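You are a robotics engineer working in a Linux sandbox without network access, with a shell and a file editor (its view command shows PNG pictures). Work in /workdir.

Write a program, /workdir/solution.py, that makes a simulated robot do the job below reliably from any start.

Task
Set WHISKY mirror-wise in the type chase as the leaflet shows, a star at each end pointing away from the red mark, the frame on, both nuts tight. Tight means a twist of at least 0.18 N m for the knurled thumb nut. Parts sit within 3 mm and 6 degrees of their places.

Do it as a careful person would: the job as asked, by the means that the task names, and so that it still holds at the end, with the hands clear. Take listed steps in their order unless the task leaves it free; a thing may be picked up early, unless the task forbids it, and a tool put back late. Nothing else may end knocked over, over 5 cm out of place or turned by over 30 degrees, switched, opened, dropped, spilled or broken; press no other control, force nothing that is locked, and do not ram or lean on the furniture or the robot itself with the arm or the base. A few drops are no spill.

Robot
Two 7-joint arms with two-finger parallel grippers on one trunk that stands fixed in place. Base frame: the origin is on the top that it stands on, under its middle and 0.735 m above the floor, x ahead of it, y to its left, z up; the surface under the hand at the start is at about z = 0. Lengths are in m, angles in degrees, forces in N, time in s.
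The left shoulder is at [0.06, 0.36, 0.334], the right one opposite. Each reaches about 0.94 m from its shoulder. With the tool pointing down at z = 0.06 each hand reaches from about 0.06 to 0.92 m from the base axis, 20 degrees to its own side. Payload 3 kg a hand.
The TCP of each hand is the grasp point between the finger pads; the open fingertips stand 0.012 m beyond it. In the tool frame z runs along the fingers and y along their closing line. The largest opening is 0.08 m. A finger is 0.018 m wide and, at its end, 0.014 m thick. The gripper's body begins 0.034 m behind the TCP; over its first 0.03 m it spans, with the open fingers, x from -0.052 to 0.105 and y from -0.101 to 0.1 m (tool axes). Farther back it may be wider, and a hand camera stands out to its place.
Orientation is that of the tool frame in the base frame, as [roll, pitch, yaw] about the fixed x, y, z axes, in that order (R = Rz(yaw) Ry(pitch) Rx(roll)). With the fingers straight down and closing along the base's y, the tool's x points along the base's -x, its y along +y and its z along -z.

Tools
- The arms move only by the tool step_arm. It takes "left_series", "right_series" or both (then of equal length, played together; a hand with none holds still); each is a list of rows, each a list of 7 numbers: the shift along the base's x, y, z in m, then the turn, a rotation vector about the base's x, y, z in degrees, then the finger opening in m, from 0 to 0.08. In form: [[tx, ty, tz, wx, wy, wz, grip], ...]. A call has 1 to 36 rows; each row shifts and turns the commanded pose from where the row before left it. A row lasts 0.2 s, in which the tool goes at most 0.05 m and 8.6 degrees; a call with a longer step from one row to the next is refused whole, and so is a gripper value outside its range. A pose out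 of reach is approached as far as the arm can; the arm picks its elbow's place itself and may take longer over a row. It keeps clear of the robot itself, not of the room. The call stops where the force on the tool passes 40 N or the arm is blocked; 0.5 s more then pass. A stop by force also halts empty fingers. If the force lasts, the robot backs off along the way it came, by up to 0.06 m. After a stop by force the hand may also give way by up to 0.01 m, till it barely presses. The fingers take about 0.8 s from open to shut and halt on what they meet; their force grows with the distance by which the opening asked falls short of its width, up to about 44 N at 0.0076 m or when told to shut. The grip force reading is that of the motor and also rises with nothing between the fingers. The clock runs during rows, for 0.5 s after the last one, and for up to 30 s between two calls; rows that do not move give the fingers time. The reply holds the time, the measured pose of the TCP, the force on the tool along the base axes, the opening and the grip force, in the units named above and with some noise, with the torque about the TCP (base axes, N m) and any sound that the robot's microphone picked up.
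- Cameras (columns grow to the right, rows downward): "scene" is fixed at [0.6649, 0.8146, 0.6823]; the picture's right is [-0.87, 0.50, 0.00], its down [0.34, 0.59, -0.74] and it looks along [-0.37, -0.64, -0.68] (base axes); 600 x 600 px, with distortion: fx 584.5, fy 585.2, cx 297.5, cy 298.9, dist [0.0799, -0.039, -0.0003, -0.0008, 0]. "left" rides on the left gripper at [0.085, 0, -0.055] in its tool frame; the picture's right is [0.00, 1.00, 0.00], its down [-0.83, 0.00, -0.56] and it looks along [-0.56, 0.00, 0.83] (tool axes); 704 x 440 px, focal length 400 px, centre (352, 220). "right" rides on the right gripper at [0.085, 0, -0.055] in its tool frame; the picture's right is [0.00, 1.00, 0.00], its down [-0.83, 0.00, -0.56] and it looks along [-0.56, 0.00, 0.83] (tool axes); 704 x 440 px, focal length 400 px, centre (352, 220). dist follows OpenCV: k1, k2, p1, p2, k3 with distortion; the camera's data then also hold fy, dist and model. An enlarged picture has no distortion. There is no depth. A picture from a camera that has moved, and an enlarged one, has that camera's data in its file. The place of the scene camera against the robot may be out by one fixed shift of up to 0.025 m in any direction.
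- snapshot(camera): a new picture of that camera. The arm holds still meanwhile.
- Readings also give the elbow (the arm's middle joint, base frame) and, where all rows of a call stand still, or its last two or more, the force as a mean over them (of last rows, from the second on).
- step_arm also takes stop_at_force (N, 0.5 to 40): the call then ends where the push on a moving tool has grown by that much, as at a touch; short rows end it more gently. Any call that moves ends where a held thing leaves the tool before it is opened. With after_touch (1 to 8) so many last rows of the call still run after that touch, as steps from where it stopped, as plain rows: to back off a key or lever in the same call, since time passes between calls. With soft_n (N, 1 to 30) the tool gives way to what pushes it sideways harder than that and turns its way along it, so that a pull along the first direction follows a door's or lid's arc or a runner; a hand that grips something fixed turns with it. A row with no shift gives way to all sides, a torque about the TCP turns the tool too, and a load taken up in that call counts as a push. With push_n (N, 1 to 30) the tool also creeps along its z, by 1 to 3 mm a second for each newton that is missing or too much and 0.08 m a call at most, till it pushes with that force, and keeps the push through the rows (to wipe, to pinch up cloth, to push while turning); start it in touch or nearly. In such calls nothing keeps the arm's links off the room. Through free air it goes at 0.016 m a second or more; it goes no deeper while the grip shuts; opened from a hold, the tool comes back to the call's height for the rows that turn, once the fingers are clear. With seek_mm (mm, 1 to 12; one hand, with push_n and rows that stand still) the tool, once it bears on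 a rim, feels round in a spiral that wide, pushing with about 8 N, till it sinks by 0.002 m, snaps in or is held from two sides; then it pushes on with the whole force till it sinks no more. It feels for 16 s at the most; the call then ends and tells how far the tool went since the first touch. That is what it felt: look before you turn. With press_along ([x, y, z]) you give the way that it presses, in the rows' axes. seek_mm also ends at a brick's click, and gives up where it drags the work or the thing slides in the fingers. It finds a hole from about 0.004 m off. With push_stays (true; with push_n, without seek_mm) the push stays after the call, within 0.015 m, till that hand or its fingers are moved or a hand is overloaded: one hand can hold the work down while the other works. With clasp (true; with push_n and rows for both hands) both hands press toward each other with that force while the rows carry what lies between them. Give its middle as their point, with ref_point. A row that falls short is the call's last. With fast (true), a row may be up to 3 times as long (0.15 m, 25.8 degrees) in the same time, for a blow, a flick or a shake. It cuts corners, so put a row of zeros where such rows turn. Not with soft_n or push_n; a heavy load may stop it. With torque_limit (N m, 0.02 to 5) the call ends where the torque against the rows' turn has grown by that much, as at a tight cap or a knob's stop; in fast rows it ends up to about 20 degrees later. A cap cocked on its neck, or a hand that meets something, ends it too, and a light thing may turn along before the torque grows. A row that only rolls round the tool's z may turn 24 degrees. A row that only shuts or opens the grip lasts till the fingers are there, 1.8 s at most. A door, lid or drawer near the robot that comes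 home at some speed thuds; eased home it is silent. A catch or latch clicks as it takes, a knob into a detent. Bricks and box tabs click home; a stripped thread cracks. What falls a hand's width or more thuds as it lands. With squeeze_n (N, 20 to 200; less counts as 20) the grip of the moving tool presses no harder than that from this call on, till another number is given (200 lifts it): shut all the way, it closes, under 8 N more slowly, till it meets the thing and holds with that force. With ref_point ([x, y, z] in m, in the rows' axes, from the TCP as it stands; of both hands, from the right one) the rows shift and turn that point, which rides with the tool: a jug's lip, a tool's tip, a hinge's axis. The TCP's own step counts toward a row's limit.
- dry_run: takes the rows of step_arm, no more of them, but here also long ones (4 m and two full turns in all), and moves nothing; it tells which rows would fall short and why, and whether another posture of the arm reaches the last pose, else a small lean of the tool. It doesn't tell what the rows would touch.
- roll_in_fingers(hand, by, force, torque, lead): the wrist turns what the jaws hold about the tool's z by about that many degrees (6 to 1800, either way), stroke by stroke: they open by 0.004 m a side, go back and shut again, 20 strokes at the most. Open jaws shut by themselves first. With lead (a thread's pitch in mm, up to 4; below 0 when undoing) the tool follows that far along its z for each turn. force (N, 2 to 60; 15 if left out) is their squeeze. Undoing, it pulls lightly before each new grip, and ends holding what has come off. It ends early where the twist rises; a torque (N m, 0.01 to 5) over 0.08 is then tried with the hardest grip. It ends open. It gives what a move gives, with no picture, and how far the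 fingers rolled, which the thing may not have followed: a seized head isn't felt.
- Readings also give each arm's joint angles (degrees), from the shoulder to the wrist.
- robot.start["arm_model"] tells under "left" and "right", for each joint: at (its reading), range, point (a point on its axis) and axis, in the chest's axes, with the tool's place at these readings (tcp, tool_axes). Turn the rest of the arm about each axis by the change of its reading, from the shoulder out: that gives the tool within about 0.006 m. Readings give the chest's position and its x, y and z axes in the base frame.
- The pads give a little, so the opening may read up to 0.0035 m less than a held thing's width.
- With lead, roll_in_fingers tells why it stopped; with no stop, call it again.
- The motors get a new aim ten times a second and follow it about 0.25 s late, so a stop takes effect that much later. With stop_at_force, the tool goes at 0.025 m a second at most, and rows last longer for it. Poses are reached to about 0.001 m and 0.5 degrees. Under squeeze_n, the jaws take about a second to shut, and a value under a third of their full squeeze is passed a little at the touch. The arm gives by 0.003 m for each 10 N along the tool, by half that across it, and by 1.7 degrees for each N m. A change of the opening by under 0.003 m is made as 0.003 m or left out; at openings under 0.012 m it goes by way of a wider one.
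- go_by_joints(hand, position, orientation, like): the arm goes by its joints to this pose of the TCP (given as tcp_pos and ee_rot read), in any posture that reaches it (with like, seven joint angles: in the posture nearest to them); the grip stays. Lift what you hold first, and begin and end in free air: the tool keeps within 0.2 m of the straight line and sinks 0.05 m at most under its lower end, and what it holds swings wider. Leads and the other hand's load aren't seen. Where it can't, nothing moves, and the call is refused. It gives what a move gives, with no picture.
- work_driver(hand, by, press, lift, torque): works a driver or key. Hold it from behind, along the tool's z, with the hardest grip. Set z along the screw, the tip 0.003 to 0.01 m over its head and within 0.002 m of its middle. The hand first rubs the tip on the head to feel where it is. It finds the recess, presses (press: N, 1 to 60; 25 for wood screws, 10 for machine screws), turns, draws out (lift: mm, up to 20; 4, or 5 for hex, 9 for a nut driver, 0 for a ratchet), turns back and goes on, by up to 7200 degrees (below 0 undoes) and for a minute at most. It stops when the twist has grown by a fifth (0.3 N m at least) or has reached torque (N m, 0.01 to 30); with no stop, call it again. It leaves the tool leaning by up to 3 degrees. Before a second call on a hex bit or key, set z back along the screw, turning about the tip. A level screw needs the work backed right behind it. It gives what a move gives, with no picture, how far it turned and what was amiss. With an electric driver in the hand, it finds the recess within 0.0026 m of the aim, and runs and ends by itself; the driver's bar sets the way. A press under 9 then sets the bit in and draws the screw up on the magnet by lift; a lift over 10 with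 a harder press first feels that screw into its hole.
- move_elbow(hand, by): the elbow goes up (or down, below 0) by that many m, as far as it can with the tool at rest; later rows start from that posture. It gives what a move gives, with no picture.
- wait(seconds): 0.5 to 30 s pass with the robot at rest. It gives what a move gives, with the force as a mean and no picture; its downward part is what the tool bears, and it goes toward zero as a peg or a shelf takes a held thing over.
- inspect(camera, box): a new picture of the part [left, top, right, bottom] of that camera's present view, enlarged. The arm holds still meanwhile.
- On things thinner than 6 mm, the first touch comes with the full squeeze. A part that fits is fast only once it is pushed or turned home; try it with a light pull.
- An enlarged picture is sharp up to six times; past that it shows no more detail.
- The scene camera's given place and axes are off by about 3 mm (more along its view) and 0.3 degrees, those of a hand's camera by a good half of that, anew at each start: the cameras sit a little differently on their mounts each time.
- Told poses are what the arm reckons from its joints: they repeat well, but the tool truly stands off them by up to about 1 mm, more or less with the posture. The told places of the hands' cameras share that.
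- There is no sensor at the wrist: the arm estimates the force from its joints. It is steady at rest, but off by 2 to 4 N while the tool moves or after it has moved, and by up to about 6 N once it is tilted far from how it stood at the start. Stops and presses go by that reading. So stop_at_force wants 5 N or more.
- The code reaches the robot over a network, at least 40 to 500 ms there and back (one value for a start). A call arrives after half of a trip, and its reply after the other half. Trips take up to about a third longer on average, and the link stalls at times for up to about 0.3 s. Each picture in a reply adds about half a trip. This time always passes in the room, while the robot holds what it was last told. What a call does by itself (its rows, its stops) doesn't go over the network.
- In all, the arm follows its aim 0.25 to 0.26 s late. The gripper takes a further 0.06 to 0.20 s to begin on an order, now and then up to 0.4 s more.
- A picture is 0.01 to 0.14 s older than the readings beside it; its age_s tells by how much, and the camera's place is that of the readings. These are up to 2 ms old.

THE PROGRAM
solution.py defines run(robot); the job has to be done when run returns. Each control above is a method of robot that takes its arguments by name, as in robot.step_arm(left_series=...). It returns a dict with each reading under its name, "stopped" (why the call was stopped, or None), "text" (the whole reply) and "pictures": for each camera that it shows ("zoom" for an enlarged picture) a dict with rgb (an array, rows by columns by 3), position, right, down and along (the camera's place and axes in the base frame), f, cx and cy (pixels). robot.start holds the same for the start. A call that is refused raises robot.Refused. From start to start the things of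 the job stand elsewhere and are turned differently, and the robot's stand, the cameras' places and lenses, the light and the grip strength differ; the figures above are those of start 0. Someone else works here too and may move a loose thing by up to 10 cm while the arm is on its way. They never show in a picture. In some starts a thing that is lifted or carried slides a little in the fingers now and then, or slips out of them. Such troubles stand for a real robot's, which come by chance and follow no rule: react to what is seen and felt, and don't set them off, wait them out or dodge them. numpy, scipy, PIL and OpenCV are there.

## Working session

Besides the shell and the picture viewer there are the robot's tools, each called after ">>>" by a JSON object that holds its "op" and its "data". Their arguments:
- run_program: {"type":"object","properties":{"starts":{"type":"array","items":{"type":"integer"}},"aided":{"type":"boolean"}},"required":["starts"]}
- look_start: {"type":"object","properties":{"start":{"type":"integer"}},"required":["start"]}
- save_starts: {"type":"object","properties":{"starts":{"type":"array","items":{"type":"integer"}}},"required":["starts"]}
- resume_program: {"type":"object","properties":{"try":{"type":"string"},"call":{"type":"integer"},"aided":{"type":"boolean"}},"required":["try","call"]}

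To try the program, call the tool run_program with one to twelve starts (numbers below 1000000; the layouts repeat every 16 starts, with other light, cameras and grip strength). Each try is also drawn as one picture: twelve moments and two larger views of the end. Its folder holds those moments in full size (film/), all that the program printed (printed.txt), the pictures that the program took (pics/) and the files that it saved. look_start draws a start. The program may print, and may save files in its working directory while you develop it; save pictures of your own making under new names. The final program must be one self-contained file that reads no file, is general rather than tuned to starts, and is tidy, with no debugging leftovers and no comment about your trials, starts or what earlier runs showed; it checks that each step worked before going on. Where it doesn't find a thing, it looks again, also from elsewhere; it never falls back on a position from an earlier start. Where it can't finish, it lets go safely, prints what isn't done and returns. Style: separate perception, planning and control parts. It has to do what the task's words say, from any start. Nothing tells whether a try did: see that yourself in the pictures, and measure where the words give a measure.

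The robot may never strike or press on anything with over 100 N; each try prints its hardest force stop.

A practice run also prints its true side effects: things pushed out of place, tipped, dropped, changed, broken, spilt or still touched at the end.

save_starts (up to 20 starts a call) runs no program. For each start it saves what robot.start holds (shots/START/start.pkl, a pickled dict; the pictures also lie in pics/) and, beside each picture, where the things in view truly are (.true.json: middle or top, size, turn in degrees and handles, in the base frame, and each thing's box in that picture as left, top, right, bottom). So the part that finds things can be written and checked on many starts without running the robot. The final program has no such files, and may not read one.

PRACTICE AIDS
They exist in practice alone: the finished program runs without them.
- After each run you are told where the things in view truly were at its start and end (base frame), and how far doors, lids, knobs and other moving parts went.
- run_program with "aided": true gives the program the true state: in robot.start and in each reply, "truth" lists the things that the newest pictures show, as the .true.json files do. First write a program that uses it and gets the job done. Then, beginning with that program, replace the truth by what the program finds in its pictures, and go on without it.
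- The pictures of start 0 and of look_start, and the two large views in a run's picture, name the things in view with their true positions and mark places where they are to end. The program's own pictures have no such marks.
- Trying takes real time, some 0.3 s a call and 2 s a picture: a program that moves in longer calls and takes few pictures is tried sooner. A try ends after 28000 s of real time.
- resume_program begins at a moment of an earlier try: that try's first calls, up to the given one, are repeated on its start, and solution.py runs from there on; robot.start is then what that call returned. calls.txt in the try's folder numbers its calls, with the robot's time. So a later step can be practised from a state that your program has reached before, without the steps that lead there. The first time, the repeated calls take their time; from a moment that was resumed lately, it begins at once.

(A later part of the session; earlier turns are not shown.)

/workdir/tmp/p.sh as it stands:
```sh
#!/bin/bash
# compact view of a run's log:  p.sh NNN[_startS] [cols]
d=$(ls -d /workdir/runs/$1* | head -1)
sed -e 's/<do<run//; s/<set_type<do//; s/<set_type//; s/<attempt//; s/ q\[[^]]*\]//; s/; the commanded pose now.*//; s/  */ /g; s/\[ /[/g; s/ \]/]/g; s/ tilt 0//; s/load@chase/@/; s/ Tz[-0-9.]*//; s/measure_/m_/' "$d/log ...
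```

```bash
cd /workdir; for s in 0 1 14 15; do echo == $s; tmp/p.sh 037_start$s 190 | grep "FORCED\|FALLEN\|PRINT Set\|open<set_down\|m_fallen" | sed 's/ F\[[^]]*\]//; s/<take<take_any//' | head -22; done
```

```text
== 0
FORCED place W [([358.0, 209.0, 30.0], 0)]
PRINT Setback: forced place W.
PRINT Setback: the H is not where it was.
FORCED chase K [([425.0, 276.0, 30.0], 0)]
PRINT Setback: forced chase K.
 seen K FALLEN 0.80 [424.23 276.71 12.08 -1.42 0.12 -134.64] truth 0.0 -1.0 1.1 yaw 0.4
 fit50 K m_fallen move [2.49 -0.71 2.56 -0.24 0.54 -0.56] support [0.42 0.79 0.41 0.77 0.43 0.4] truth 2.5 -1.7 3.7 yaw -0.2
#273 421s l open<set_down<fetch n1 [221.4 75.9 33.9] h-60.5 p0.6 w35.7 
FORCED top Y [([353.0, 275.0, 12.0], 97)]
PRINT Setback: forced top Y.
 seen Y FALLEN 0.89 [335.2 271.26 15.23 96.09 0.09 99.19] truth -0.9 18.2 18.2 yaw 0.2 tilt 97
PRINT Setback: no Y was found that a hand can take.
 seen Y FALLEN 0.90 [335.15 271.4 14.26 96.14 -0.33 99.17] truth -0.8 18.2 17.3 yaw 0.2 tilt 97
PRINT Setback: no Y was found that a hand can take.
 seen Y FALLEN 0.86 [335.19 271.52 14.49 -95.92 0.76 -80.68] truth -0.7 18.1 17.5 yaw -179.7 tilt 97
PRINT Setback: no Y was found that a hand can take.
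 seen Y FALLEN 0.88 [335.1 271.32 14.7 95.88 -0.5 99.07] truth -0.8 18.3 17.7 yaw 0.1 tilt 97
PRINT Setback: no Y was found that a hand can take.
 seen Y FALLEN 0.86 [335.06 271.55 14.57 -95.69 0.29 -81.04] truth -0.6 18.3 17.6 yaw 180.0 tilt 97
PRINT Setback: no Y was found that a hand can take.
 seen Y FALLEN 0.91 [335.14 271.49 14.04 95.69 -0.65 99.18] truth -0.7 18.2 17.0 yaw 0.2 tilt 97
PRINT Setback: no Y was found that a hand can take.
== 1
PRINT Setback: the fingers did not get the W.
FORCED place H [([443.0, 288.0, 30.0], 0)]
PRINT Setback: forced place H.
FORCED chase S [([521.0, 262.0, 12.0], 97)]
PRINT Setback: forced chase S.
 seen S FALLEN 0.88 [540.34 259.24 15.64 -101.85 -0.02 86.62] truth 1.7 19.5 18.6 yaw -0.4 tilt 97
 fit44 S m_fallen move [1.36 2.92 -0.69 1.75 0.16 0.8] support [0.69 0.66 0.78 0.55 0.57 0.28] truth 0.4 20.7 15.9 yaw -0.7 tilt 97
#234 382s l open<set_down<fetch n1 [389.9 358. 23.4] h-0.4 p0.2 w32.4 
 seen S FALLEN 0.87 [421.1 356.34 15.86 -99.39 2.88 89.32] truth 1.7 19.1 18.9 yaw -0.7 tilt 97
 fit49 S m_fallen move [0.97 2.04 1.18 2.65 0.8 -1.9] support [0.76 0.69 0.79 0.57 0.67 0.28] truth 0.8 18.3 16.6 yaw -1.2 tilt 97
#272 441s l open<set_down<fetch n1 [386.5 357.9 16.9] h-0.5 p0.1 w32.6 
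 seen S FALLEN 0.86 [419.57 356.79 16.56 100. -2.64 -90.25] truth 2.5 19.5 19.6 yaw -1.3 tilt 97
 fit54 S m_fallen move [-1.47 -2.31 1.59 -3.31 -0.4 -2.03] support [0.7 0.58 0.72 0.51 0.63 0.25] truth 1.2 18.4 16.9 yaw -1.3 tilt 97
#307 496s l open<set_down<fetch n1 [387.1 358. 17.3] h-0.3 p-0.1 w32.6 
 seen S FALLEN 0.86 [419.91 356.43 15.72 -99.65 2.62 89.96] truth 1.6 18.9 18.7 yaw -0.0 tilt 97
 fit59 S m_fallen move [1.14 1.46 1.24 2.72 0.55 -2.07] support [0.74 0.69 0.81 0.56 0.64 0.27] truth 0.5 17.9 17.0 yaw -0.2 tilt 97
#344 552s l open<set_down<fetch n1 [390. 358.4 22.6] h-0.3 p0.1 w32.4 
 seen S FALLEN 0.86 [421.02 358.17 14.56 98.8 -1.59 -88.32] truth 0.8 19.0 17.6 yaw 1.7 tilt 97
 fit64 S m_fallen move [0.18 -0.91 0.46 -2.06 -2.14 -0.96] support [0.71 0.62 0.75 0.54 0.64 0.26] truth 1.0 18.7 16.6 yaw -0.3 tilt 97
#381 607s l open<set_down<fetch n1 [389.7 358.6 20.6] h-0.3 p0.0 w32.6 
 seen S FALLEN 0.88 [420.97 356.34 16.21 -99.37 2.61 89.37] truth 2.7 19.0 19.2 yaw -0.6 tilt 97
 fit69 S m_fallen move [1.11 2.35 0.73 2.52 0.77 -2.07] support [0.7 0.66 0.79 0.55 0.65 0.25] truth 1.7 18.6 16.7 yaw -1.1 tilt 97
== 14
PRINT Setback: the W is not where it was.
FORCED place W [([319.0, 160.0, 30.0], 0)]
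PRINT Setback: forced place W.
FORCED chase Y [([402.0, 263.0, 41.0], 0)]
PRINT Setback: forced chase Y.
 seen Y FALLEN 0.93 [402.71 262.63 23.68 -0.01 0.08 -131.89] truth -0.2 0.8 1.7 yaw 0.1
 fit57 Y m_fallen move [-0.23 -0.55 -1.71 0.29 0.14 0.19] support [0.7 0.88 0.68 0.84 0.59 0.46] truth -0.4 0.2 -0.0 yaw 0.3
#280 467s l open<set_down<fetch n1 [216.8 46.8 33.4] h-63.1 p0.2 w35.8 
FORCED top star [([300.0, 139.0, 30.0], 0), ([185.0, 65.0, 12.0], 90)]
PRINT Setback: forced top star.
 seen star FALLEN 0.97 [191.44 82.56 12.97 127.61 88.76 20.56] truth 18.6 -1.7 13.0 yaw -54.4 tilt 90
 fit73 star m_fallen move [3.15 -0.58 -1.37 0.65 -1.7 -0.74] support [0.8 0.91 0.86 0.83 0.74 0.39] truth 20.1 -1.2 9.8 yaw -167.5 tilt 90
#375 611s r open<set_down<fetch n1 [253.4 212. 15.8] h25.1 p-0.1 w35.8 
 seen star FALLEN 0.97 [281.81 225.08 12.29 -105.14 89.65 99.77] truth 19.1 -1.1 12.3 yaw 74.8 tilt 90
 fit78 star m_fallen move [1.84 -0.57 -1.18 0.25 -0.82 0.99] support [0.84 0.89 0.86 0.83 0.77 0.4] truth 20.3 -0.5 10.5 yaw -138.4 tilt 90
#415 684s r open<set_down<fetch n1 [268.3 230.9 17.8] h-109.8 p-3.3 w35.8 
 seen star FALLEN 0.99 [258.75 202.99 11.53 -179.24 89.66 -109.75] truth 19.1 0.3 11.5 yaw 0.2 tilt 90
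 fit83 star m_fallen move [1.64 0.22 -0.09 0.41 -0.99 0.36] support [0.86 0.85 0.9 0.82 0.76 0.37] truth 19.2 0.1 9.9 yaw -152.2 tilt 90
#454 760s r open<set_down<fetch n1 [254.3 212.6 24.1] h25.2 p0.2 w35.8 
 seen star FALLEN 0.97 [283.75 225.91 12.05 -94.54 89.17 110.21] truth 19.0 -1.2 12.0 yaw 85.2 tilt 90
 fit88 star m_fallen move [1.96 -0.59 -1.78 0.22 -0.88 1.33] support [0.88 0.92 0.9 0.84 0.79 0.41] truth 20.8 -0.6 10.1 yaw -148.4 tilt 90
#496 836s r open<set_down<fetch n1 [267.9 229. 28.5] h-109.3 p-2.9 w35.8 
== 15
FORCED chase H [([392.0, 294.0, 41.0], 0)]
PRINT Setback: forced chase H.
 seen H FALLEN 0.84 [392.08 295.72 23.25 -1.51 0.62 -137.21] truth -1.2 -1.2 1.2 yaw -0.2
 fit26 H m_fallen move [-0.26 0.79 -1.09 1.32 -0.25 0.74] support [0.61 0.92 0.61 0.89 0.57 0.54] truth -1.5 -0.4 0.1 yaw 0.5
#146 233s l open<set_down<fetch n1 [379.8 362.3 33.] h0.9 p0.8 w35.8 
FORCED top I [([279.0, 104.0, 14.0], 116)]
PRINT Setback: forced top I.
 seen I FALLEN 0.85 [297.4 100.19 21.95 176.39 62.32 -15.67] truth -18.8 -0.1 23.0 yaw -3.7 tilt 116
 fit42 I m_fallen move [1.28 0.08 0.64 0.6 1.8 -0.11] support [0.46 0.72 0.81 0.62 0.35 0.13] truth -18.8 0.0 21.5 yaw -3.2 tilt 116
#254 408s l open<set_down<fetch n1 [418. 390.8 15.8] h-175.1 p3.1 w35.5 
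 seen I FALLEN 0.84 [389.05 389.36 7.87 -22.62 87.03 -18.46] truth -19.9 1.1 7.9 yaw -23.5 tilt 90
 fit47 I m_fallen move [1.72 -0.46 0.23 -1.4 2.51 0.41] support [0.78 0.89 0.81 0.78 0.75 0.22] truth -19.6 0.6 6.2 yaw -73.3 tilt 90
#291 470s l open<set_down<fetch n1 [327.9 370.8 32.4] h45.8 p65.2 w35.5 
FORCED place K [([427.0, 301.0, 36.0], 16)]
PRINT Setback: forced place K.
FORCED way frame [([449.0, 251.0, 15.0], 32)]
PRINT Setback: forced way frame.
 seen frame FALLEN 0.61 [447.83 253.59 12.19 32.73 0.06 43.41] truth -0.9 -2.7 12.2 yaw 0.4 tilt 32
 fit110 frame m_fallen move [-0.39 -0.1 0.01 -0.52 -0.06 0.2] support [0.88 0.87 0.85 0.75 0.84 0.83] truth -0.5 -2.6 12.1 yaw 0.5 tilt 32
PRINT Setback: the fingers met something beside the frame.
 seen frame FALLEN 0.69 [452.12 250.21 7.39 18.54 -0.09 43.45] truth -1.6 -1.5 7.4 yaw 0.4 tilt 19
 fit124 frame m_fallen move [-1.62 0.09 0.57 0.63 0.08 0.12] support [0.86 0.9 0.87 0.66 0.88 0.85] truth 0.0 -1.4 8.0 yaw 0.6 tilt 19
```

```bash
cd /workdir; wc -l src/*.py; ls
```

```text
   214 src/a_head.py
   744 src/b_perception.py
   469 src/c_planning.py
   209 src/d_control.py
   124 src/dev.py
   467 src/e_job.py
    23 src/x1.py
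  2250 total
build.py
pics
runs
shots
solution.py
src
src_v1
src_v2
src_v3
src_v4
start0
tmp
```

```bash
cd /workdir; cat src/a_head.py; cat src/c_planning.py
```

```text
"""Set WHISKY mirror-wise in the type chase, put the frame on and tighten both nuts.

The file has five parts: geometry, perception, planning, control and the job itself.
Lengths are in mm and angles in degrees, except where the robot is spoken to. A pose is a
4 x 4 matrix. A part's origin is the middle of its underside. The chase's y axis points away
from the red mark, and a type's y axis points to the top of its glyph.
"""
from collections import Counter, namedtuple
from contextlib import suppress
from dataclasses import dataclass, replace
from functools import lru_cache
from itertools import chain, islice, product

import cv2
import numpy as np
from scipy.spatial.transform import Rotation

# ======================================================================================
# Geometry
# ======================================================================================

CHASE = (269.8, 59.8, 22.0)
POCKET = (174.4, 27.7)
POCKET_FLOOR = 11.0
TAB = (79.5, 22.0, 9.3)
MARK = (7.35, -27.35, -16.8)    # the red triangle: half its width, y of its base and of its tip
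STUD_X, STUD_TOP = 113.0, 43.0
FRAME = (264.0, 44.0, 8.0)
WINDOW = (176.0, 22.0)
FRAME_HOLE = 3.85
FRAME_SEAT, NUT_SEAT = 22.5, 30.5
REST = (190.0, 60.0, 14.0)
NUT_RADIUS, NUT_HEIGHT, NUT_PITCH = 13.5, 13.0, 1.0
NUT_FACE, NUT_BORE = 12.8, 3.92      # radii on its top
NUT_COLLAR = (7.2, 4.3)              # radius and height of what is under its knurl
TYPE_WIDTH = {"star": 23.1, "W": 29.3, "H": 24.7, "I": 14.1, "S": 17.1, "K": 21.6, "Y": 20.1}
BODY_DEPTH, BODY_TOP, GLYPH_TOP = 20.0, 36.0, 38.0
FOOT_DEPTH, FOOT_TOP = 25.8, 12.0
LEAFLET_WIDTH, LEAFLET_LENGTH, LEAFLET_LEAN = 420.0, 320.0, 35.0

# The leaflet's order of setting: from right to left as seen from the red mark.
LINE = ("star", "W", "H", "I", "S", "K", "Y", "star")

# The turn after which a part looks and fits the same again, where that is less than a full one.
PERIOD = {"H": 180, "I": 180, "S": 180, "frame": 180, "nut": 15}


def mirrored(half):
    return half + [(-x, y) for x, y in reversed(half) if x != 0]


def half_turned(half):
    return half + [(-x, -y) for x, y in half]


# Outlines of the glyphs as they look on the types from above, counter-clockwise.
GLYPHS = {
    "star": mirrored([(0, -4.1), (5, -7.4), (3.3, -1.6), (8.1, 2.1), (2.1, 2.2), (0, 7.9)]),
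    "W": mirrored([(0, 1.4), (4.1, -7.7), (5.1, -8.5), (6.3, -8.2), (6.8, -7.5), (12, 6.2),
                   (13.5, 6.2), (13.5, 8), (8, 8), (8, 6.2), (8.8, 6.2), (5.3, -3.2),
                   (1.3, 5.5), (0.5, 6.3)]),
    "H": mirrored([(6.1, -1.5), (6.1, -6.2), (4.85, -6.2), (4.85, -8), (10.3, -8), (10.3, -6.2),
                   (9, -6.2), (9, 6.2), (10.3, 6.2), (10.3, 8), (4.85, 8), (4.85, 6.2),
                   (6.1, 6.2), (6.1, 1.5)]),
    "I": mirrored([(2.75, -8), (2.75, -6.2), (1.45, -6.2), (1.45, 6.2), (2.75, 6.2), (2.75, 8)]),
    "S": half_turned([(-0.3, 8.2), (-2, 8), (-3.6, 7.4), (-5.2, 6.1), (-5.7, 5.2), (-3.4, 3.6),
                      (-2.1, 4.9), (-0.2, 5.4), (1.1, 5.2), (2.9, 4.3), (3.2, 3.7), (3.2, 3),
                      (2, 1.8), (-2.1, 1.2), (-4.7, -0.2), (-5.9, -1.7), (-6.2, -3.7),
                      (-5.7, -5.4), (-3.8, -7.2), (-1.6, -8.1)]),
    "K": [(-9.8, 8), (-9.8, 6.2), (-7.9, 6.2), (-1, 1.1), (-8.2, -6.2), (-9.8, -6.2), (-9.8, -8),
          (-4.4, -8), (-4.3, -6.4), (1.5, -0.6), (4.6, -2.8), (4.6, -6.2), (3.3, -6.2), (3.3, -8),
          (8.8, -8), (8.8, -6.2), (7.5, -6.2), (7.5, 6.2), (8.8, 6.2), (8.8, 8), (3.3, 8),
          (3.3, 6.2), (4.6, 6.2), (4.6, 0.8), (-4.1, 6.8), (-4.4, 8)],
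    "Y": mirrored([(2.75, -8), (2.75, -6.2), (1.5, -6.2), (1.5, -0.6), (7.4, 6.2), (9, 6.2),
                   (9, 8), (3.6, 8), (3.6, 6.2), (0, 2.2)]),
}

# A box, given by its pose and by its lowest and highest corner in that pose's axes.
Box = namedtuple("Box", "pose low high")


@dataclass(eq=False)
class Part:
    """A thing of the job: a glyph's name, "nut", "frame", "chase", "rest" or "leaflet".
    Something that was felt but not seen is an "obstacle".

    Members are parts that go with it; their poses are in its axes. A fallen part may lie in
    any way and on anything.
    """
    kind: str
    pose: np.ndarray
    score: float = 1.0
    members: tuple = ()
    fallen: bool = False


def pose_of(x=0.0, y=0.0, z=0.0, roll=0.0, pitch=0.0, yaw=0.0):
    pose = np.eye(4)
    pose[:3, :3] = Rotation.from_euler("xyz", [roll, pitch, yaw], degrees=True).as_matrix()
    pose[:3, 3] = x, y, z
    return pose


def inverse(pose):
    return np.linalg.inv(pose)


def transform(pose, points):
    return np.asarray(points, float) @ pose[:3, :3].T + pose[:3, 3]


def raised(pose, height):
    return pose_of(z=height) @ pose


def at_height(pose, z):
    return raised(pose, z - pose[2, 3])


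def yaw_of(pose):
    return np.degrees(np.arctan2(pose[1, 0], pose[0, 0]))


def tilt_of(pose):
    return np.degrees(np.arccos(np.clip(pose[2, 2], -1, 1)))


def wrap(angle):
    return (angle + 180.0) % 360.0 - 180.0


def apart(a, b):
    """Level distance between two poses."""
    return np.linalg.norm(a[:2, 3] - b[:2, 3])


def turn_between(a, b):
    return abs(wrap(yaw_of(a) - yaw_of(b)))


def difference(start, end):
    """Shift and rotation vector, in the base's axes, that lead from one pose to another."""
    turn = Rotation.from_matrix(end[:3, :3] @ start[:3, :3].T).as_rotvec(degrees=True)
    return np.r_[end[:3, 3] - start[:3, 3], turn]


def stepped(pose, step):
    """The pose after a shift and a rotation vector in the base's axes."""
    result = pose.copy()
    result[:3, :3] = Rotation.from_rotvec(step[3:], degrees=True).as_matrix() @ pose[:3, :3]
    result[:3, 3] += step[:3]
    return result


def block(pose, length, width, top, bottom=0.0, x=0.0, y=0.0):
    return Box(pose, np.array([x - length / 2, y - width / 2, bottom]),
               np.array([x + length / 2, y + width / 2, top]))


def walls(pose, size, hole):
    """The four blocks round an oblong hole."""
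    (length, width, height), (end, rail) = size, (np.array(size[:2]) - hole) / 2
    return [box for side in (-1, 1) for box in (
        block(pose, length, rail, height, y=side * (width - rail) / 2),
        block(pose, end, width, height, x=side * (length - end) / 2))]


def corners_of(box, margin=0.0):
    return transform(box.pose, list(product(*zip(box.low - margin, box.high + margin))))


def members_of(part):
    """A part's members in the base frame."""
    return [Part(member.kind, part.pose @ member.pose) for member in part.members]


def twins_of(part):
    """All the poses that describe a part equally well."""
    return [part.pose @ pose_of(yaw=yaw) for yaw in range(0, 360, PERIOD.get(part.kind, 360))]


def boxes_of(part):
    """The room that a part takes up."""
    pose = part.pose
    if part.kind == "chase":
        return [*walls(pose, CHASE, POCKET), block(pose, *CHASE[:2], POCKET_FLOOR),
                block(pose, *TAB, y=(CHASE[1] + TAB[1]) / 2),
                block(pose, 6, 6, STUD_TOP, x=STUD_X), block(pose, 6, 6, STUD_TOP, x=-STUD_X)]
    if part.kind == "frame":
        return walls(pose, FRAME, WINDOW)
    if part.kind == "rest":
        return [block(pose, REST[0], 20, REST[2])] + [
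            block(pose, 12, REST[1], REST[2], x=side * (REST[0] / 2 - 6)) for side in (-1, 1)]
    if part.kind == "nut":
        return [block(pose, 2 * NUT_RADIUS, 2 * NUT_RADIUS, NUT_HEIGHT)]
    if part.kind == "obstacle":
        return [block(pose, 60, 60, GLYPH_TOP)]
    if part.kind == "leaflet":
        sheet = pose @ pose_of(roll=-LEAFLET_LEAN)
        return [block(sheet, LEAFLET_WIDTH, 150, LEAFLET_LENGTH, y=75)]
    width = TYPE_WIDTH[part.kind]
    return [block(pose, width, BODY_DEPTH, BODY_TOP), block(pose, width, FOOT_DEPTH, FOOT_TOP)]


def all_boxes(parts):
    return [box for part in parts for box in boxes_of(part)]


def finger_boxes(tool, opening):
    """The room that the two fingers take up."""
    return [box for side in (-1, 1) for box in (
        block(tool, 18, 14, 12, -7, y=side * (opening / 2 + 7)),
        block(tool, 20, 20, -7, -20, y=side * (opening / 2 + 10)),
        block(tool, 21, 26, -20, -36, y=side * (opening / 2 + 13)))]
# ======================================================================================
# Planning
# ======================================================================================

CAMERA_DOWN = 34.0       # the pitch at which a hand's camera looks straight down
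CAMERA = pose_of(85, 0, -55, pitch=-CAMERA_DOWN) @ pose_of(yaw=90)    # in the tool's axes
HOVER = 100.0            # height of the TCP for close looks and for travel
FRAME_GRIP_X = 22.0      # the frame is held off its middle, so that one end of its window is in view
STROKE = 80.0            # a nut is turned by this much at a time, so the fingers miss the stars
NUT_GRIP = 15.8          # height of the TCP over the underside of a nut
FINGER_WIDTH, FINGER_TIP = 18.0, 12.0
MOST_GRASPS = 24         # so many grasps on one part are put to the robot

# A way to hold a part: the tool's pose in the part's axes before the fingers shut and after,
# their opening before and after, and how awkward it is.
Grip = namedtuple("Grip", "aim hold opening width cost")

# A grip by one hand on a part at a pose, and whether the part can then go straight to its place.
Grasp = namedtuple("Grasp", "side pose grip direct")


def tool_pose(position, heading, pitch=0.0):
    """The tool pointing down; heading is the way its camera looks, and pitch lifts the camera."""
    return pose_of(*position, yaw=heading) @ pose_of(pitch=180 + pitch)


def heading_of(tool):
    return np.degrees(np.arctan2(-tool[0, 1], tool[1, 1]))


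def pitch_of(tool):
    return np.degrees(np.arctan2(tool[2, 0], -tool[2, 2]))


def camera_over(x, y, z, heading, pitch=CAMERA_DOWN):
    """The tool's pose that puts its camera at a place."""
    return tool_pose((x, y, z), heading, pitch) @ pose_of(*-CAMERA[:3, 3])


class Kinematics:
    """One arm's joints, from the robot's own model. It plans with the elbow upright."""

    def __init__(self, model, chest, tool):
        self.home, self.limits = np.array(model["at"], float), np.array(model["range"], float)
        self.points = transform(chest, 1000 * np.array(model["point"]))
        self.axes = np.array(model["axis"]) @ chest[:3, :3].T
        self.axes /= np.linalg.norm(self.axes, axis=1, keepdims=True)
        self.tool, self.shoulder = tool, self.points[1]
        self.roll_sense = -np.sign(self.axes[6] @ tool[:3, 2])
        self.limits[3, 0] = max(self.limits[3, 0], 32.0)    # short of the stretched arm

    def forward(self, joints):
        """The tool's pose, and a point and the direction of each joint's axis."""
        turns = Rotation.from_rotvec(self.axes * (joints - self.home)[:, None], degrees=True).as_matrix()
        motion, points, axes = np.eye(4), [], []
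        for point, axis, turn in zip(self.points, self.axes, turns):
            points.append(motion[:3, :3] @ point + motion[:3, 3])
            axes.append(motion[:3, :3] @ axis)
            link = np.eye(4)
            link[:3, :3], link[:3, 3] = turn, point - turn @ point
            motion = motion @ link
        return motion @ self.tool, np.array(points), np.array(axes)

    def polar(self, tool):
        """Bearing and distance of a pose from the shoulder, seen from above."""
        x, y = tool[:2, 3] - self.shoulder[:2]
        return np.degrees(np.arctan2(y, x)), np.hypot(x, y)

    def posture(self, goal):
        """Joint angles for a pose, or None."""
        swing = wrap(self.polar(goal)[0] - self.polar(self.tool)[0])
        joints = self.home.copy()
        joints[0] += np.sign(self.axes[0, 2]) * swing
        joints[6] += self.roll_sense * wrap(heading_of(goal) - heading_of(self.tool) - swing)
        for _ in range(25):
            tool, points, axes = self.forward(joints)
            miss = np.r_[difference(tool, goal), -joints[2]]
            if np.abs(miss).max() < 0.2:
                middle = self.limits[6].mean()
                joints[6] = middle + wrap(joints[6] - middle)
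                return joints
            slopes = np.vstack([np.radians(np.cross(axes, tool[:3, 3] - points).T), axes.T, np.eye(7)[2]])
            change = np.linalg.solve(slopes.T @ slopes + 1e-3 * np.eye(7), slopes.T @ miss)
            joints += change * min(1.0, 25 / np.abs(change).max())
        return None

    def roll_room(self, goal):
        """How far the wrist's last joint stays from its stops at a pose."""
        joints = self.posture(goal)
        return -1.0 if joints is None else min(joints[6] - self.limits[6, 0], self.limits[6, 1] - joints[6])

    def room(self, goal):
        """How far the joints stay from their limits at a pose; below 0 it is out of reach."""
        joints = self.posture(goal)
        if joints is None:
            return -1.0
        room = np.minimum(joints - self.limits[:, 0], self.limits[:, 1] - joints)
        room[3] *= 5     # the elbow may fold nearly all the way
        room[6] -= 8     # the wrist must not come near its stop
        return float(room.min())


def surface_points(box, spacing):
    spans = [np.linspace(low, high, int(np.ceil((high - low) / spacing)) + 1)
             for low, high in zip(box.low, box.high)]
    points = np.stack(np.meshgrid(*spans), axis=-1).reshape(-1, 3)
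    return transform(box.pose, points[np.any((points == box.low) | (points == box.high), axis=1)])


@lru_cache(maxsize=None)
def hand_points(opening):
    """Points on the fingers, the gripper, its camera and the wrist, in the tool's axes."""
    tool = np.eye(4)
    body = [block(tool, 44, 202, -34, -103), block(tool, 30, 34, -45, -82, x=-37),
            block(tool, 90, 32, -49, -85, x=67), block(tool, 100, 100, -108, -250)]
    return np.vstack([surface_points(box, 5) for box in finger_boxes(tool, opening)]
                     + [surface_points(box, 15) for box in body])


def gap_between(points, boxes):
    """The least distance from some points to some boxes."""
    middle = points.mean(axis=0)
    radius, gap = np.linalg.norm(points - middle, axis=1).max(), 100.0

    def distances(box, points):
        local = transform(inverse(box.pose), points)
        return np.linalg.norm(np.maximum(np.maximum(box.low - local, local - box.high), 0), axis=-1)

    for box in boxes:
        if distances(box, middle) < radius + gap:
            gap = min(gap, distances(box, points).min())
    return gap


class Scene:
    """What is known of the things on the top."""

    def __init__(self, shoulders):
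        self.chase = self.leaflet = self.rest = None
        self.loose = []      # parts that are yet to be fitted
        self.standing = [shoulder[:2] for shoulder in shoulders]    # places known to be on the top
        self.pillars = [(np.zeros(2), 70.0, 0.0)]    # the robot's own body: axis, radius, lower end
        self.pillars += [(shoulder[:2], *size) for shoulder in shoulders for size in ((100.0, 0.0), (135.0, 235.0))]
< truncated lines 358-388 >
...NE[:index])
    x = POCKET[0] / 2 - taken - TYPE_WIDTH[LINE[index]] / 2
    return pose_of(x, 0, POCKET_FLOOR)


def plan_members():
    """All that goes into the chase, in the leaflet's order."""
    return [*(Part(kind, slot_of(index)) for index, kind in enumerate(LINE)),
            Part("frame", pose_of(0.3, 0, FRAME_SEAT)),
            *(Part("nut", pose_of(side * STUD_X, 0, NUT_SEAT)) for side in (1, -1))]


def swing_between(arm, start, goal, roll, lead):
    """Poses on an arc round the shoulder, with the wrist turning the way that its stop allows.

    With a lead of 1 the wrist turns first, with -1 last, and with 0 all the way along.
    """
    (bearing, radius), (end_bearing, end_radius) = arm.polar(start), arm.polar(goal)
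    swing = wrap(end_bearing - bearing)
    expected = swing + arm.roll_sense * (arm.posture(goal)[6] - roll)
    turn = expected + wrap(heading_of(goal) - heading_of(start) - expected)
    first = np.array([bearing, radius, start[2, 3], heading_of(start), pitch_of(start)])
    change = np.array([swing, end_radius - radius, goal[2, 3] - start[2, 3], turn,
                       pitch_of(goal) - pitch_of(start)])
    poses = []
    for share in np.linspace(0, 1, 13)[1:-1]:
        shares = share + lead * min(share, 1 - share) * np.array([-1, -1, -1, 1, 1])
        bearing, radius, z, heading, pitch = first + shares * change
        spot = transform(pose_of(*arm.shoulder[:2], z, yaw=bearing), (radius, 0, 0))
        poses.append(tool_pose(spot, heading, pitch))
    return [start, *poses, goal]


def backed_out(scene, tool, distance):
    """A pose that is near the robot's body, moved out toward the chase."""
    if scene.chase is None or scene.body_gap(tool) > 40:
        return tool
    way = (scene.chase.pose - tool)[:2, 3]
    return pose_of(*distance * way / np.linalg.norm(way)) @ tool


def plan_routes(arm, scene, start, roll, goal, opening, held=None):
    """Ways from one pose to another that miss the things on the top; each is a list of legs."""
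    allowed = min(12.0, *(scene.clearance(end, opening, held=held) - 1 for end in (start, goal)))
    cramped = min(scene.body_gap(start), scene.body_gap(goal)) <= 40
    for distance, lead in product((0, 70, 140) if cramped else (0,), (0, 1, -1)):
        for height in (HOVER - 5, 160, 240, 330):
            first, last = (at_height(end, max(end[2, 3], height)) for end in (start, goal))
            ends = [backed_out(scene, end, distance) for end in (first, last)]
            if arm.posture(ends[1]) is None:
                continue
            arc = [first, *swing_between(arm, *ends, roll, lead), last]
            if all(arm.room(pose) > -0.5 for pose in arc[3:-2:2]) and all(
                    scene.clearance(pose, opening, held=held) >= allowed for pose in arc):
                yield [[start, first], arc, [last, goal]]
                break


@lru_cache(maxsize=None)
def grips_for(kind):
    """The ways to hold an upright part. A type that is taken askew turns as the fingers shut."""
    if kind == "frame":
        tools = [pose_of(yaw=yaw) @ tool_pose((-FRAME_GRIP_X, 0, 14), 0) for yaw in (0, 180)]
        return [Grip(tool, tool, FRAME[1] + 18, FRAME[1], 0) for tool in tools]
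    grips = []
    for pitch, play in product((0, 15, -15, 30, -30, 45, -45), (18, 8)):
        cost = abs(pitch) + 18 - play
        if kind == "nut":
            tools = [tool_pose((0, 0, NUT_GRIP + abs(pitch) / 15), turn, pitch) for turn in (0, 180)]
            grips += [Grip(tool, tool, 2 * NUT_RADIUS + play, 2 * NUT_RADIUS, cost) for tool in tools]
            continue
        for heading, skew in product((0, 180, 90, 270), (0, 22, -22)):
            sizes = (BODY_DEPTH, TYPE_WIDTH[kind])
            width, length = sizes[::-1] if heading % 180 else sizes
            # The fingers must not stand out on the side where the type's neighbour will be.
            reach = FINGER_WIDTH / 2 + FINGER_TIP * np.sin(np.radians(abs(pitch))) + 2.5
            x = min(0.0, length / 2 - reach) if abs(pitch) < 20 and not heading % 180 else 0.0
            tool = tool_pose((x, 0, 32), heading, pitch)
            span = width * np.cos(np.radians(skew)) + length * np.sin(np.radians(abs(skew)))
            grips.append(Grip(pose_of(yaw=skew) @ tool, tool, span + play, width,
                              cost + 2 * abs(skew) + 5 * bool(heading % 180)))
    return grips


def handles_of(part):
    """Where a fallen part can be pinched.

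    Each handle is a pose in the part's axes that closes along y, the width there, and how far
    over it the TCP may be.
    """
    if part.kind == "frame":
        rail = (FRAME[1] - WINDOW[1]) / 2
        places = product((0, 55, -55), (0, (FRAME[1] - rail) / 2, (rail - FRAME[1]) / 2))
        return [(pose_of(x, y, FRAME[2] / 2), rail if y else FRAME[1], 10) for x, y in places
                if y or abs(part.pose[2, 1]) < 0.2]
    if part.kind == "nut":
        uphill = np.degrees(np.arctan2(part.pose[2, 1], part.pose[2, 0]))
        turns = range(0, 180, 10) if abs(part.pose[2, 2]) > 0.95 else (0,)
        return [(pose_of(z=NUT_HEIGHT / 2, roll=90), NUT_HEIGHT, 20)] + [
            (pose_of(z=NUT_HEIGHT - 4, yaw=uphill + turn), 2 * NUT_RADIUS, 12) for turn in turns]
    z, depth = (31, BODY_DEPTH) if tilt_of(part.pose) < 135 else (6, FOOT_DEPTH)
    width = TYPE_WIDTH[part.kind]
    return [(pose_of(z=z), depth, 8 + width / 2), (pose_of(z=z, yaw=90), width, 8 + depth / 2)]


@lru_cache(maxsize=None)
def hand_depth(pitch):
    """How far the hand reaches below its TCP at a pitch."""
    return -transform(tool_pose((0, 0, 0), 0, pitch), hand_points(50))[:, 2].min()


def grips_for_fallen(part):
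    """The ways to hold a fallen part. The less the hand must tip to stand it up, the better."""
    pitches, plays = ((0,), (7,)) if part.kind == "frame" else ((0, -12, -25), (16, 7))
    grips = []
    for (handle, width, most), turn, pitch in product(handles_of(part), (0, 180), pitches):
        place = part.pose @ handle
        slope, least = abs(place[2, 1]), max(0, hand_depth(pitch) + 1 - place[2, 3])
        if slope > 0.72 or least > most:
            continue
        level = tool_pose(place[:3, 3], heading_of(place) + turn, pitch)
        squaring = np.degrees(np.cross(place[:3, 1], level[:3, 1])) * (-1 if turn else 1)
        squared = stepped(place, np.r_[0, 0, 0, squaring]) @ inverse(handle)
        for play, rise in product(plays, np.linspace(least, most, 1 + int((most - least) / 3))):
            aim, hold = (inverse(pose) @ raised(level, rise) for pose in (part.pose, squared))
            tip = pitch_of(hold) if abs(hold[2, 1]) < 0.5 else 180
            cost = (abs(tip) if tip > -35 else 360 + tip) + 60 * slope + 3 * rise + 16 - play
            grips.append(Grip(aim, hold, width + play + 0.5 * width * slope, width, cost))
    return grips


def reach_at(arm, tool):
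    """The joints' room at a pose and at the hovering height over it."""
    room = arm.room(tool)
    return min(room, arm.room(at_height(tool, HOVER))) if room > 0 else room


def room_to_fit(arm, kind, goal, grip):
    """The joints' room while a part that is held in some way is fitted at a pose."""
    if abs(grip[1, 1]) < 0.9 or abs(pitch_of(grip)) > (1 if kind == "nut" else 20):
        return -1.0
    turns = (-STROKE / 2, STROKE / 2) if kind == "nut" else (0,)
    return min(reach_at(arm, goal @ pose_of(yaw=turn) @ grip) for turn in turns)


def plan_nut_grip(arms, pose):
    """The hand that best turns a nut on its stud, and its tool's pose."""
    grips = [tool_pose((0, 0, NUT_GRIP), heading) for heading in (0, 180)]
    side, grip = max(product(arms, grips),
                     key=lambda way: min(40, room_to_fit(arms[way[0]], "nut", pose, way[1])))
    return side, pose @ grip


def finger_overhang(kind, grip):
    """How far the fingers stand out from a type on the side where its neighbour will be."""
    reach = FINGER_WIDTH / 2 + FINGER_TIP * abs(grip[0, 2])
    return grip[0, 3] + reach - TYPE_WIDTH[kind] / 2


def is_well_held(kind, grip):
    """Whether a part can be fitted as it sits in the fingers."""
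    if kind in GLYPHS:
        return abs(pitch_of(grip)) < 25 and finger_overhang(kind, grip) < 1 and 26 < grip[2, 3] < 43
    if kind == "nut":
        return abs(pitch_of(grip)) < 12 and abs(grip[0, 3]) < 6 and 10 < grip[2, 3] < 22
    return abs(pitch_of(grip)) < 15 and grip[2, 3] > 11


def plan_grasps(arms, scene, part, place, most_cost=np.inf):
    """The ways to take a part, best first; the best ones bring it straight to its place."""
    grips, poses = grips_for(part.kind), twins_of(part)
    beside = (part, scene.rest) if part.kind == "frame" else (part,)
    if part.fallen:
        grips, poses, beside, place = grips_for_fallen(part), [part.pose], (part,), None
    ranked = []
    for grip, side in product(grips, arms):
        if grip.cost > most_cost:
            continue
        end_room = -1.0
        if place is not None:
            end_room = room_to_fit(arms[side], part.kind, scene.chase.pose @ place, grip.hold)
        for pose in poses:
            tool = pose @ grip.aim
            room = reach_at(arms[side], tool)
            if room < 4:
                continue
            gap = min(scene.clearance(at_height(tool, z), grip.opening, but=beside)
                      for z in np.linspace(tool[2, 3], HOVER, 3))
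            body_gap = min(scene.body_gap(tool), scene.body_gap(at_height(tool, HOVER)))
            if gap < 1.5 or body_gap < -60:
                continue
            worth = min(room, 30) / 2 + 3 * min(gap, 12) - grip.cost
            worth += (150 if part.fallen else 8) * (side == "left")
            worth += min(body_gap, 20) + (4 * body_gap - 100) * (body_gap < 0)
            worth += (end_room > 15) * (100 + min(end_room, 30) / 2)
            ranked.append((worth, Grasp(side, pose, grip, end_room > 15)))
    return [grasp for _, grasp in sorted(ranked, key=lambda pair: -pair[0])[:MOST_GRASPS]]


def plan_pick(arms, scene, kind, place):
    """Parts to take, each with a grasp, best first.

    Any fallen part comes first, then the parts of a kind, and at last their neighbours, which
    may be in the way.
    """
    def ways(part, place=None):
        return list(product([part], plan_grasps(arms, scene, part, place)))

    yield from chain(*(ways(part) for part in scene.loose if part.fallen))
    parts = sorted((part for part in scene.loose if part.kind == kind), key=lambda part: -part.score)
    parts = sorted(parts[:2 if kind in ("star", "nut") else 1],
                   key=lambda part: apart(part.pose, scene.chase.pose @ place))
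    plans = [ways(part, place) for part in parts if not part.fallen]
    yield from chain(*sorted(filter(None, plans), key=lambda plan: not plan[0][1].direct))
    for part in parts:
        for other in sorted(scene.loose, key=lambda other: apart(other.pose, part.pose)):
            if (other not in parts and other.kind in (*GLYPHS, "nut")
                    and apart(other.pose, part.pose) < 120):
                yield from ways(other)


def plan_looks(arm, chase):
    """Three poses over one spot of the chase, with the wrist turned differently."""
    bearing, turns = arm.polar(chase)[0], (-70, 0, 70)
    spot = max((transform(chase, (x, 0, HOVER)) for x in (0, 40, 80)),
               key=lambda spot: min(30, arm.room(tool_pose(spot, bearing))))
    looks = [[tool_pose(spot, yaw_of(chase) + across + turn) for turn in turns] for across in (90, -90)]
    return max(looks, key=lambda tools: min(map(arm.roll_room, tools)))


def free_spots(arms, scene):
    """Places on the top that are well clear of everything, the handiest first."""
    middle = pose_of(*np.mean([arm.shoulder for arm in arms.values()], axis=0))
    ranked = []
    for x, y in product(range(-320, 321, 40), range(-280, 1, 40)):
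        spot = scene.chase.pose @ pose_of(x, y)
        gap = gap_between(spot[None, :3, 3], scene.boxes())
        if gap >= 30 and on_top(scene, spot):
            ranked.append(((gap < 50, apart(spot, scene.chase.pose) + apart(spot, middle) / 2), spot))
    return [spot for _, spot in sorted(ranked, key=lambda pair: pair[0])]


def plan_release(held, steepest):
    """The tool's pitch and height for leaving a load: upright if may be, or else on its side."""
    upright = pitch_of(inverse(held.pose))
    rights_itself = 50 if held.kind == "nut" else 17    # from this tilt
    ranked = []
    for pitch in [*range(-30, steepest + 1, 3), np.clip(upright, -50, steepest)]:
        load = Part(held.kind, tool_pose((0, 0, 0), 0, pitch) @ held.pose)
        under = -min(corners_of(box)[:, 2].min() for box in boxes_of(load))
        drop, tilt = max(0, hand_depth(round(pitch)) + 1.5 - under), tilt_of(load.pose)
        cost = tilt if tilt < rights_itself else 80 + 40 * (abs(tilt - 90) > 12) + abs(pitch) / 10
        ranked.append((cost + 2 * drop + 100 * (drop > 15), pitch, under + drop))
    return min(ranked)[1:]


def plan_set_downs(arms, scene, side, held, place):
    """Poses of the tool that leave a load on the top; at first those that suit its place.

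    A hand that tips far over brings its forearm low. Only the left one does so, whose elbow
    stays upright here, and only with its wrist well away from the leaflet.
    """
    pitch, height = plan_release(held, 75 if side == "left" else 48)
    offset = transform(tool_pose((0, 0, 0), 0, pitch) @ held.pose, middle_of(held.kind))

    def tools():
        for spot, turn in product(free_spots(arms, scene), (0, 180, 45, 225, -45, 135, 90, 270)):
            over = pose_of(*spot[:2, 3], yaw=arms[side].polar(spot)[0] + turn)
            tool = over @ tool_pose((*-offset[:2], height), 0, pitch)
            wrist = transform(inverse(scene.leaflet.pose) @ tool, (0, 0, -210))
            if ((abs(pitch) < 32 or wrist[1] < -200) and reach_at(arms[side], tool) >= 20
                    and scene.body_gap(at_height(tool, HOVER)) >= 20
                    and scene.clearance(raised(tool, 5), 50, held=held) >= 7):
                yield tool

    def suits(tool):
        part = Part(held.kind, tool @ held.pose, fallen=True)
        if tilt_of(part.pose) > 60:
            return bool(plan_grasps(arms, scene, part, None, most_cost=100))
        grasps = plan_grasps(arms, scene, standing(held, tool), place, most_cost=1)
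        return any(grasp.direct or place is None for grasp in grasps[:1])

    yield from islice(filter(suits, islice(tools(), 150)), 8)
    yield from islice(tools(), 0, 60, 3)


def standing(held, tool):
    """An upright load as it stands on the top when it is let go."""
    pose = tool @ held.pose
    return Part(held.kind, pose_of(*pose[:2, 3], yaw=yaw_of(pose)))


def on_top(scene, spot):
    """Whether a spot lies among the places where things were seen to stand."""
    corners = cv2.convexHull(np.array(scene.standing, np.float32))
    return cv2.pointPolygonTest(corners, tuple(map(float, spot[:2, 3])), True) > 0
```

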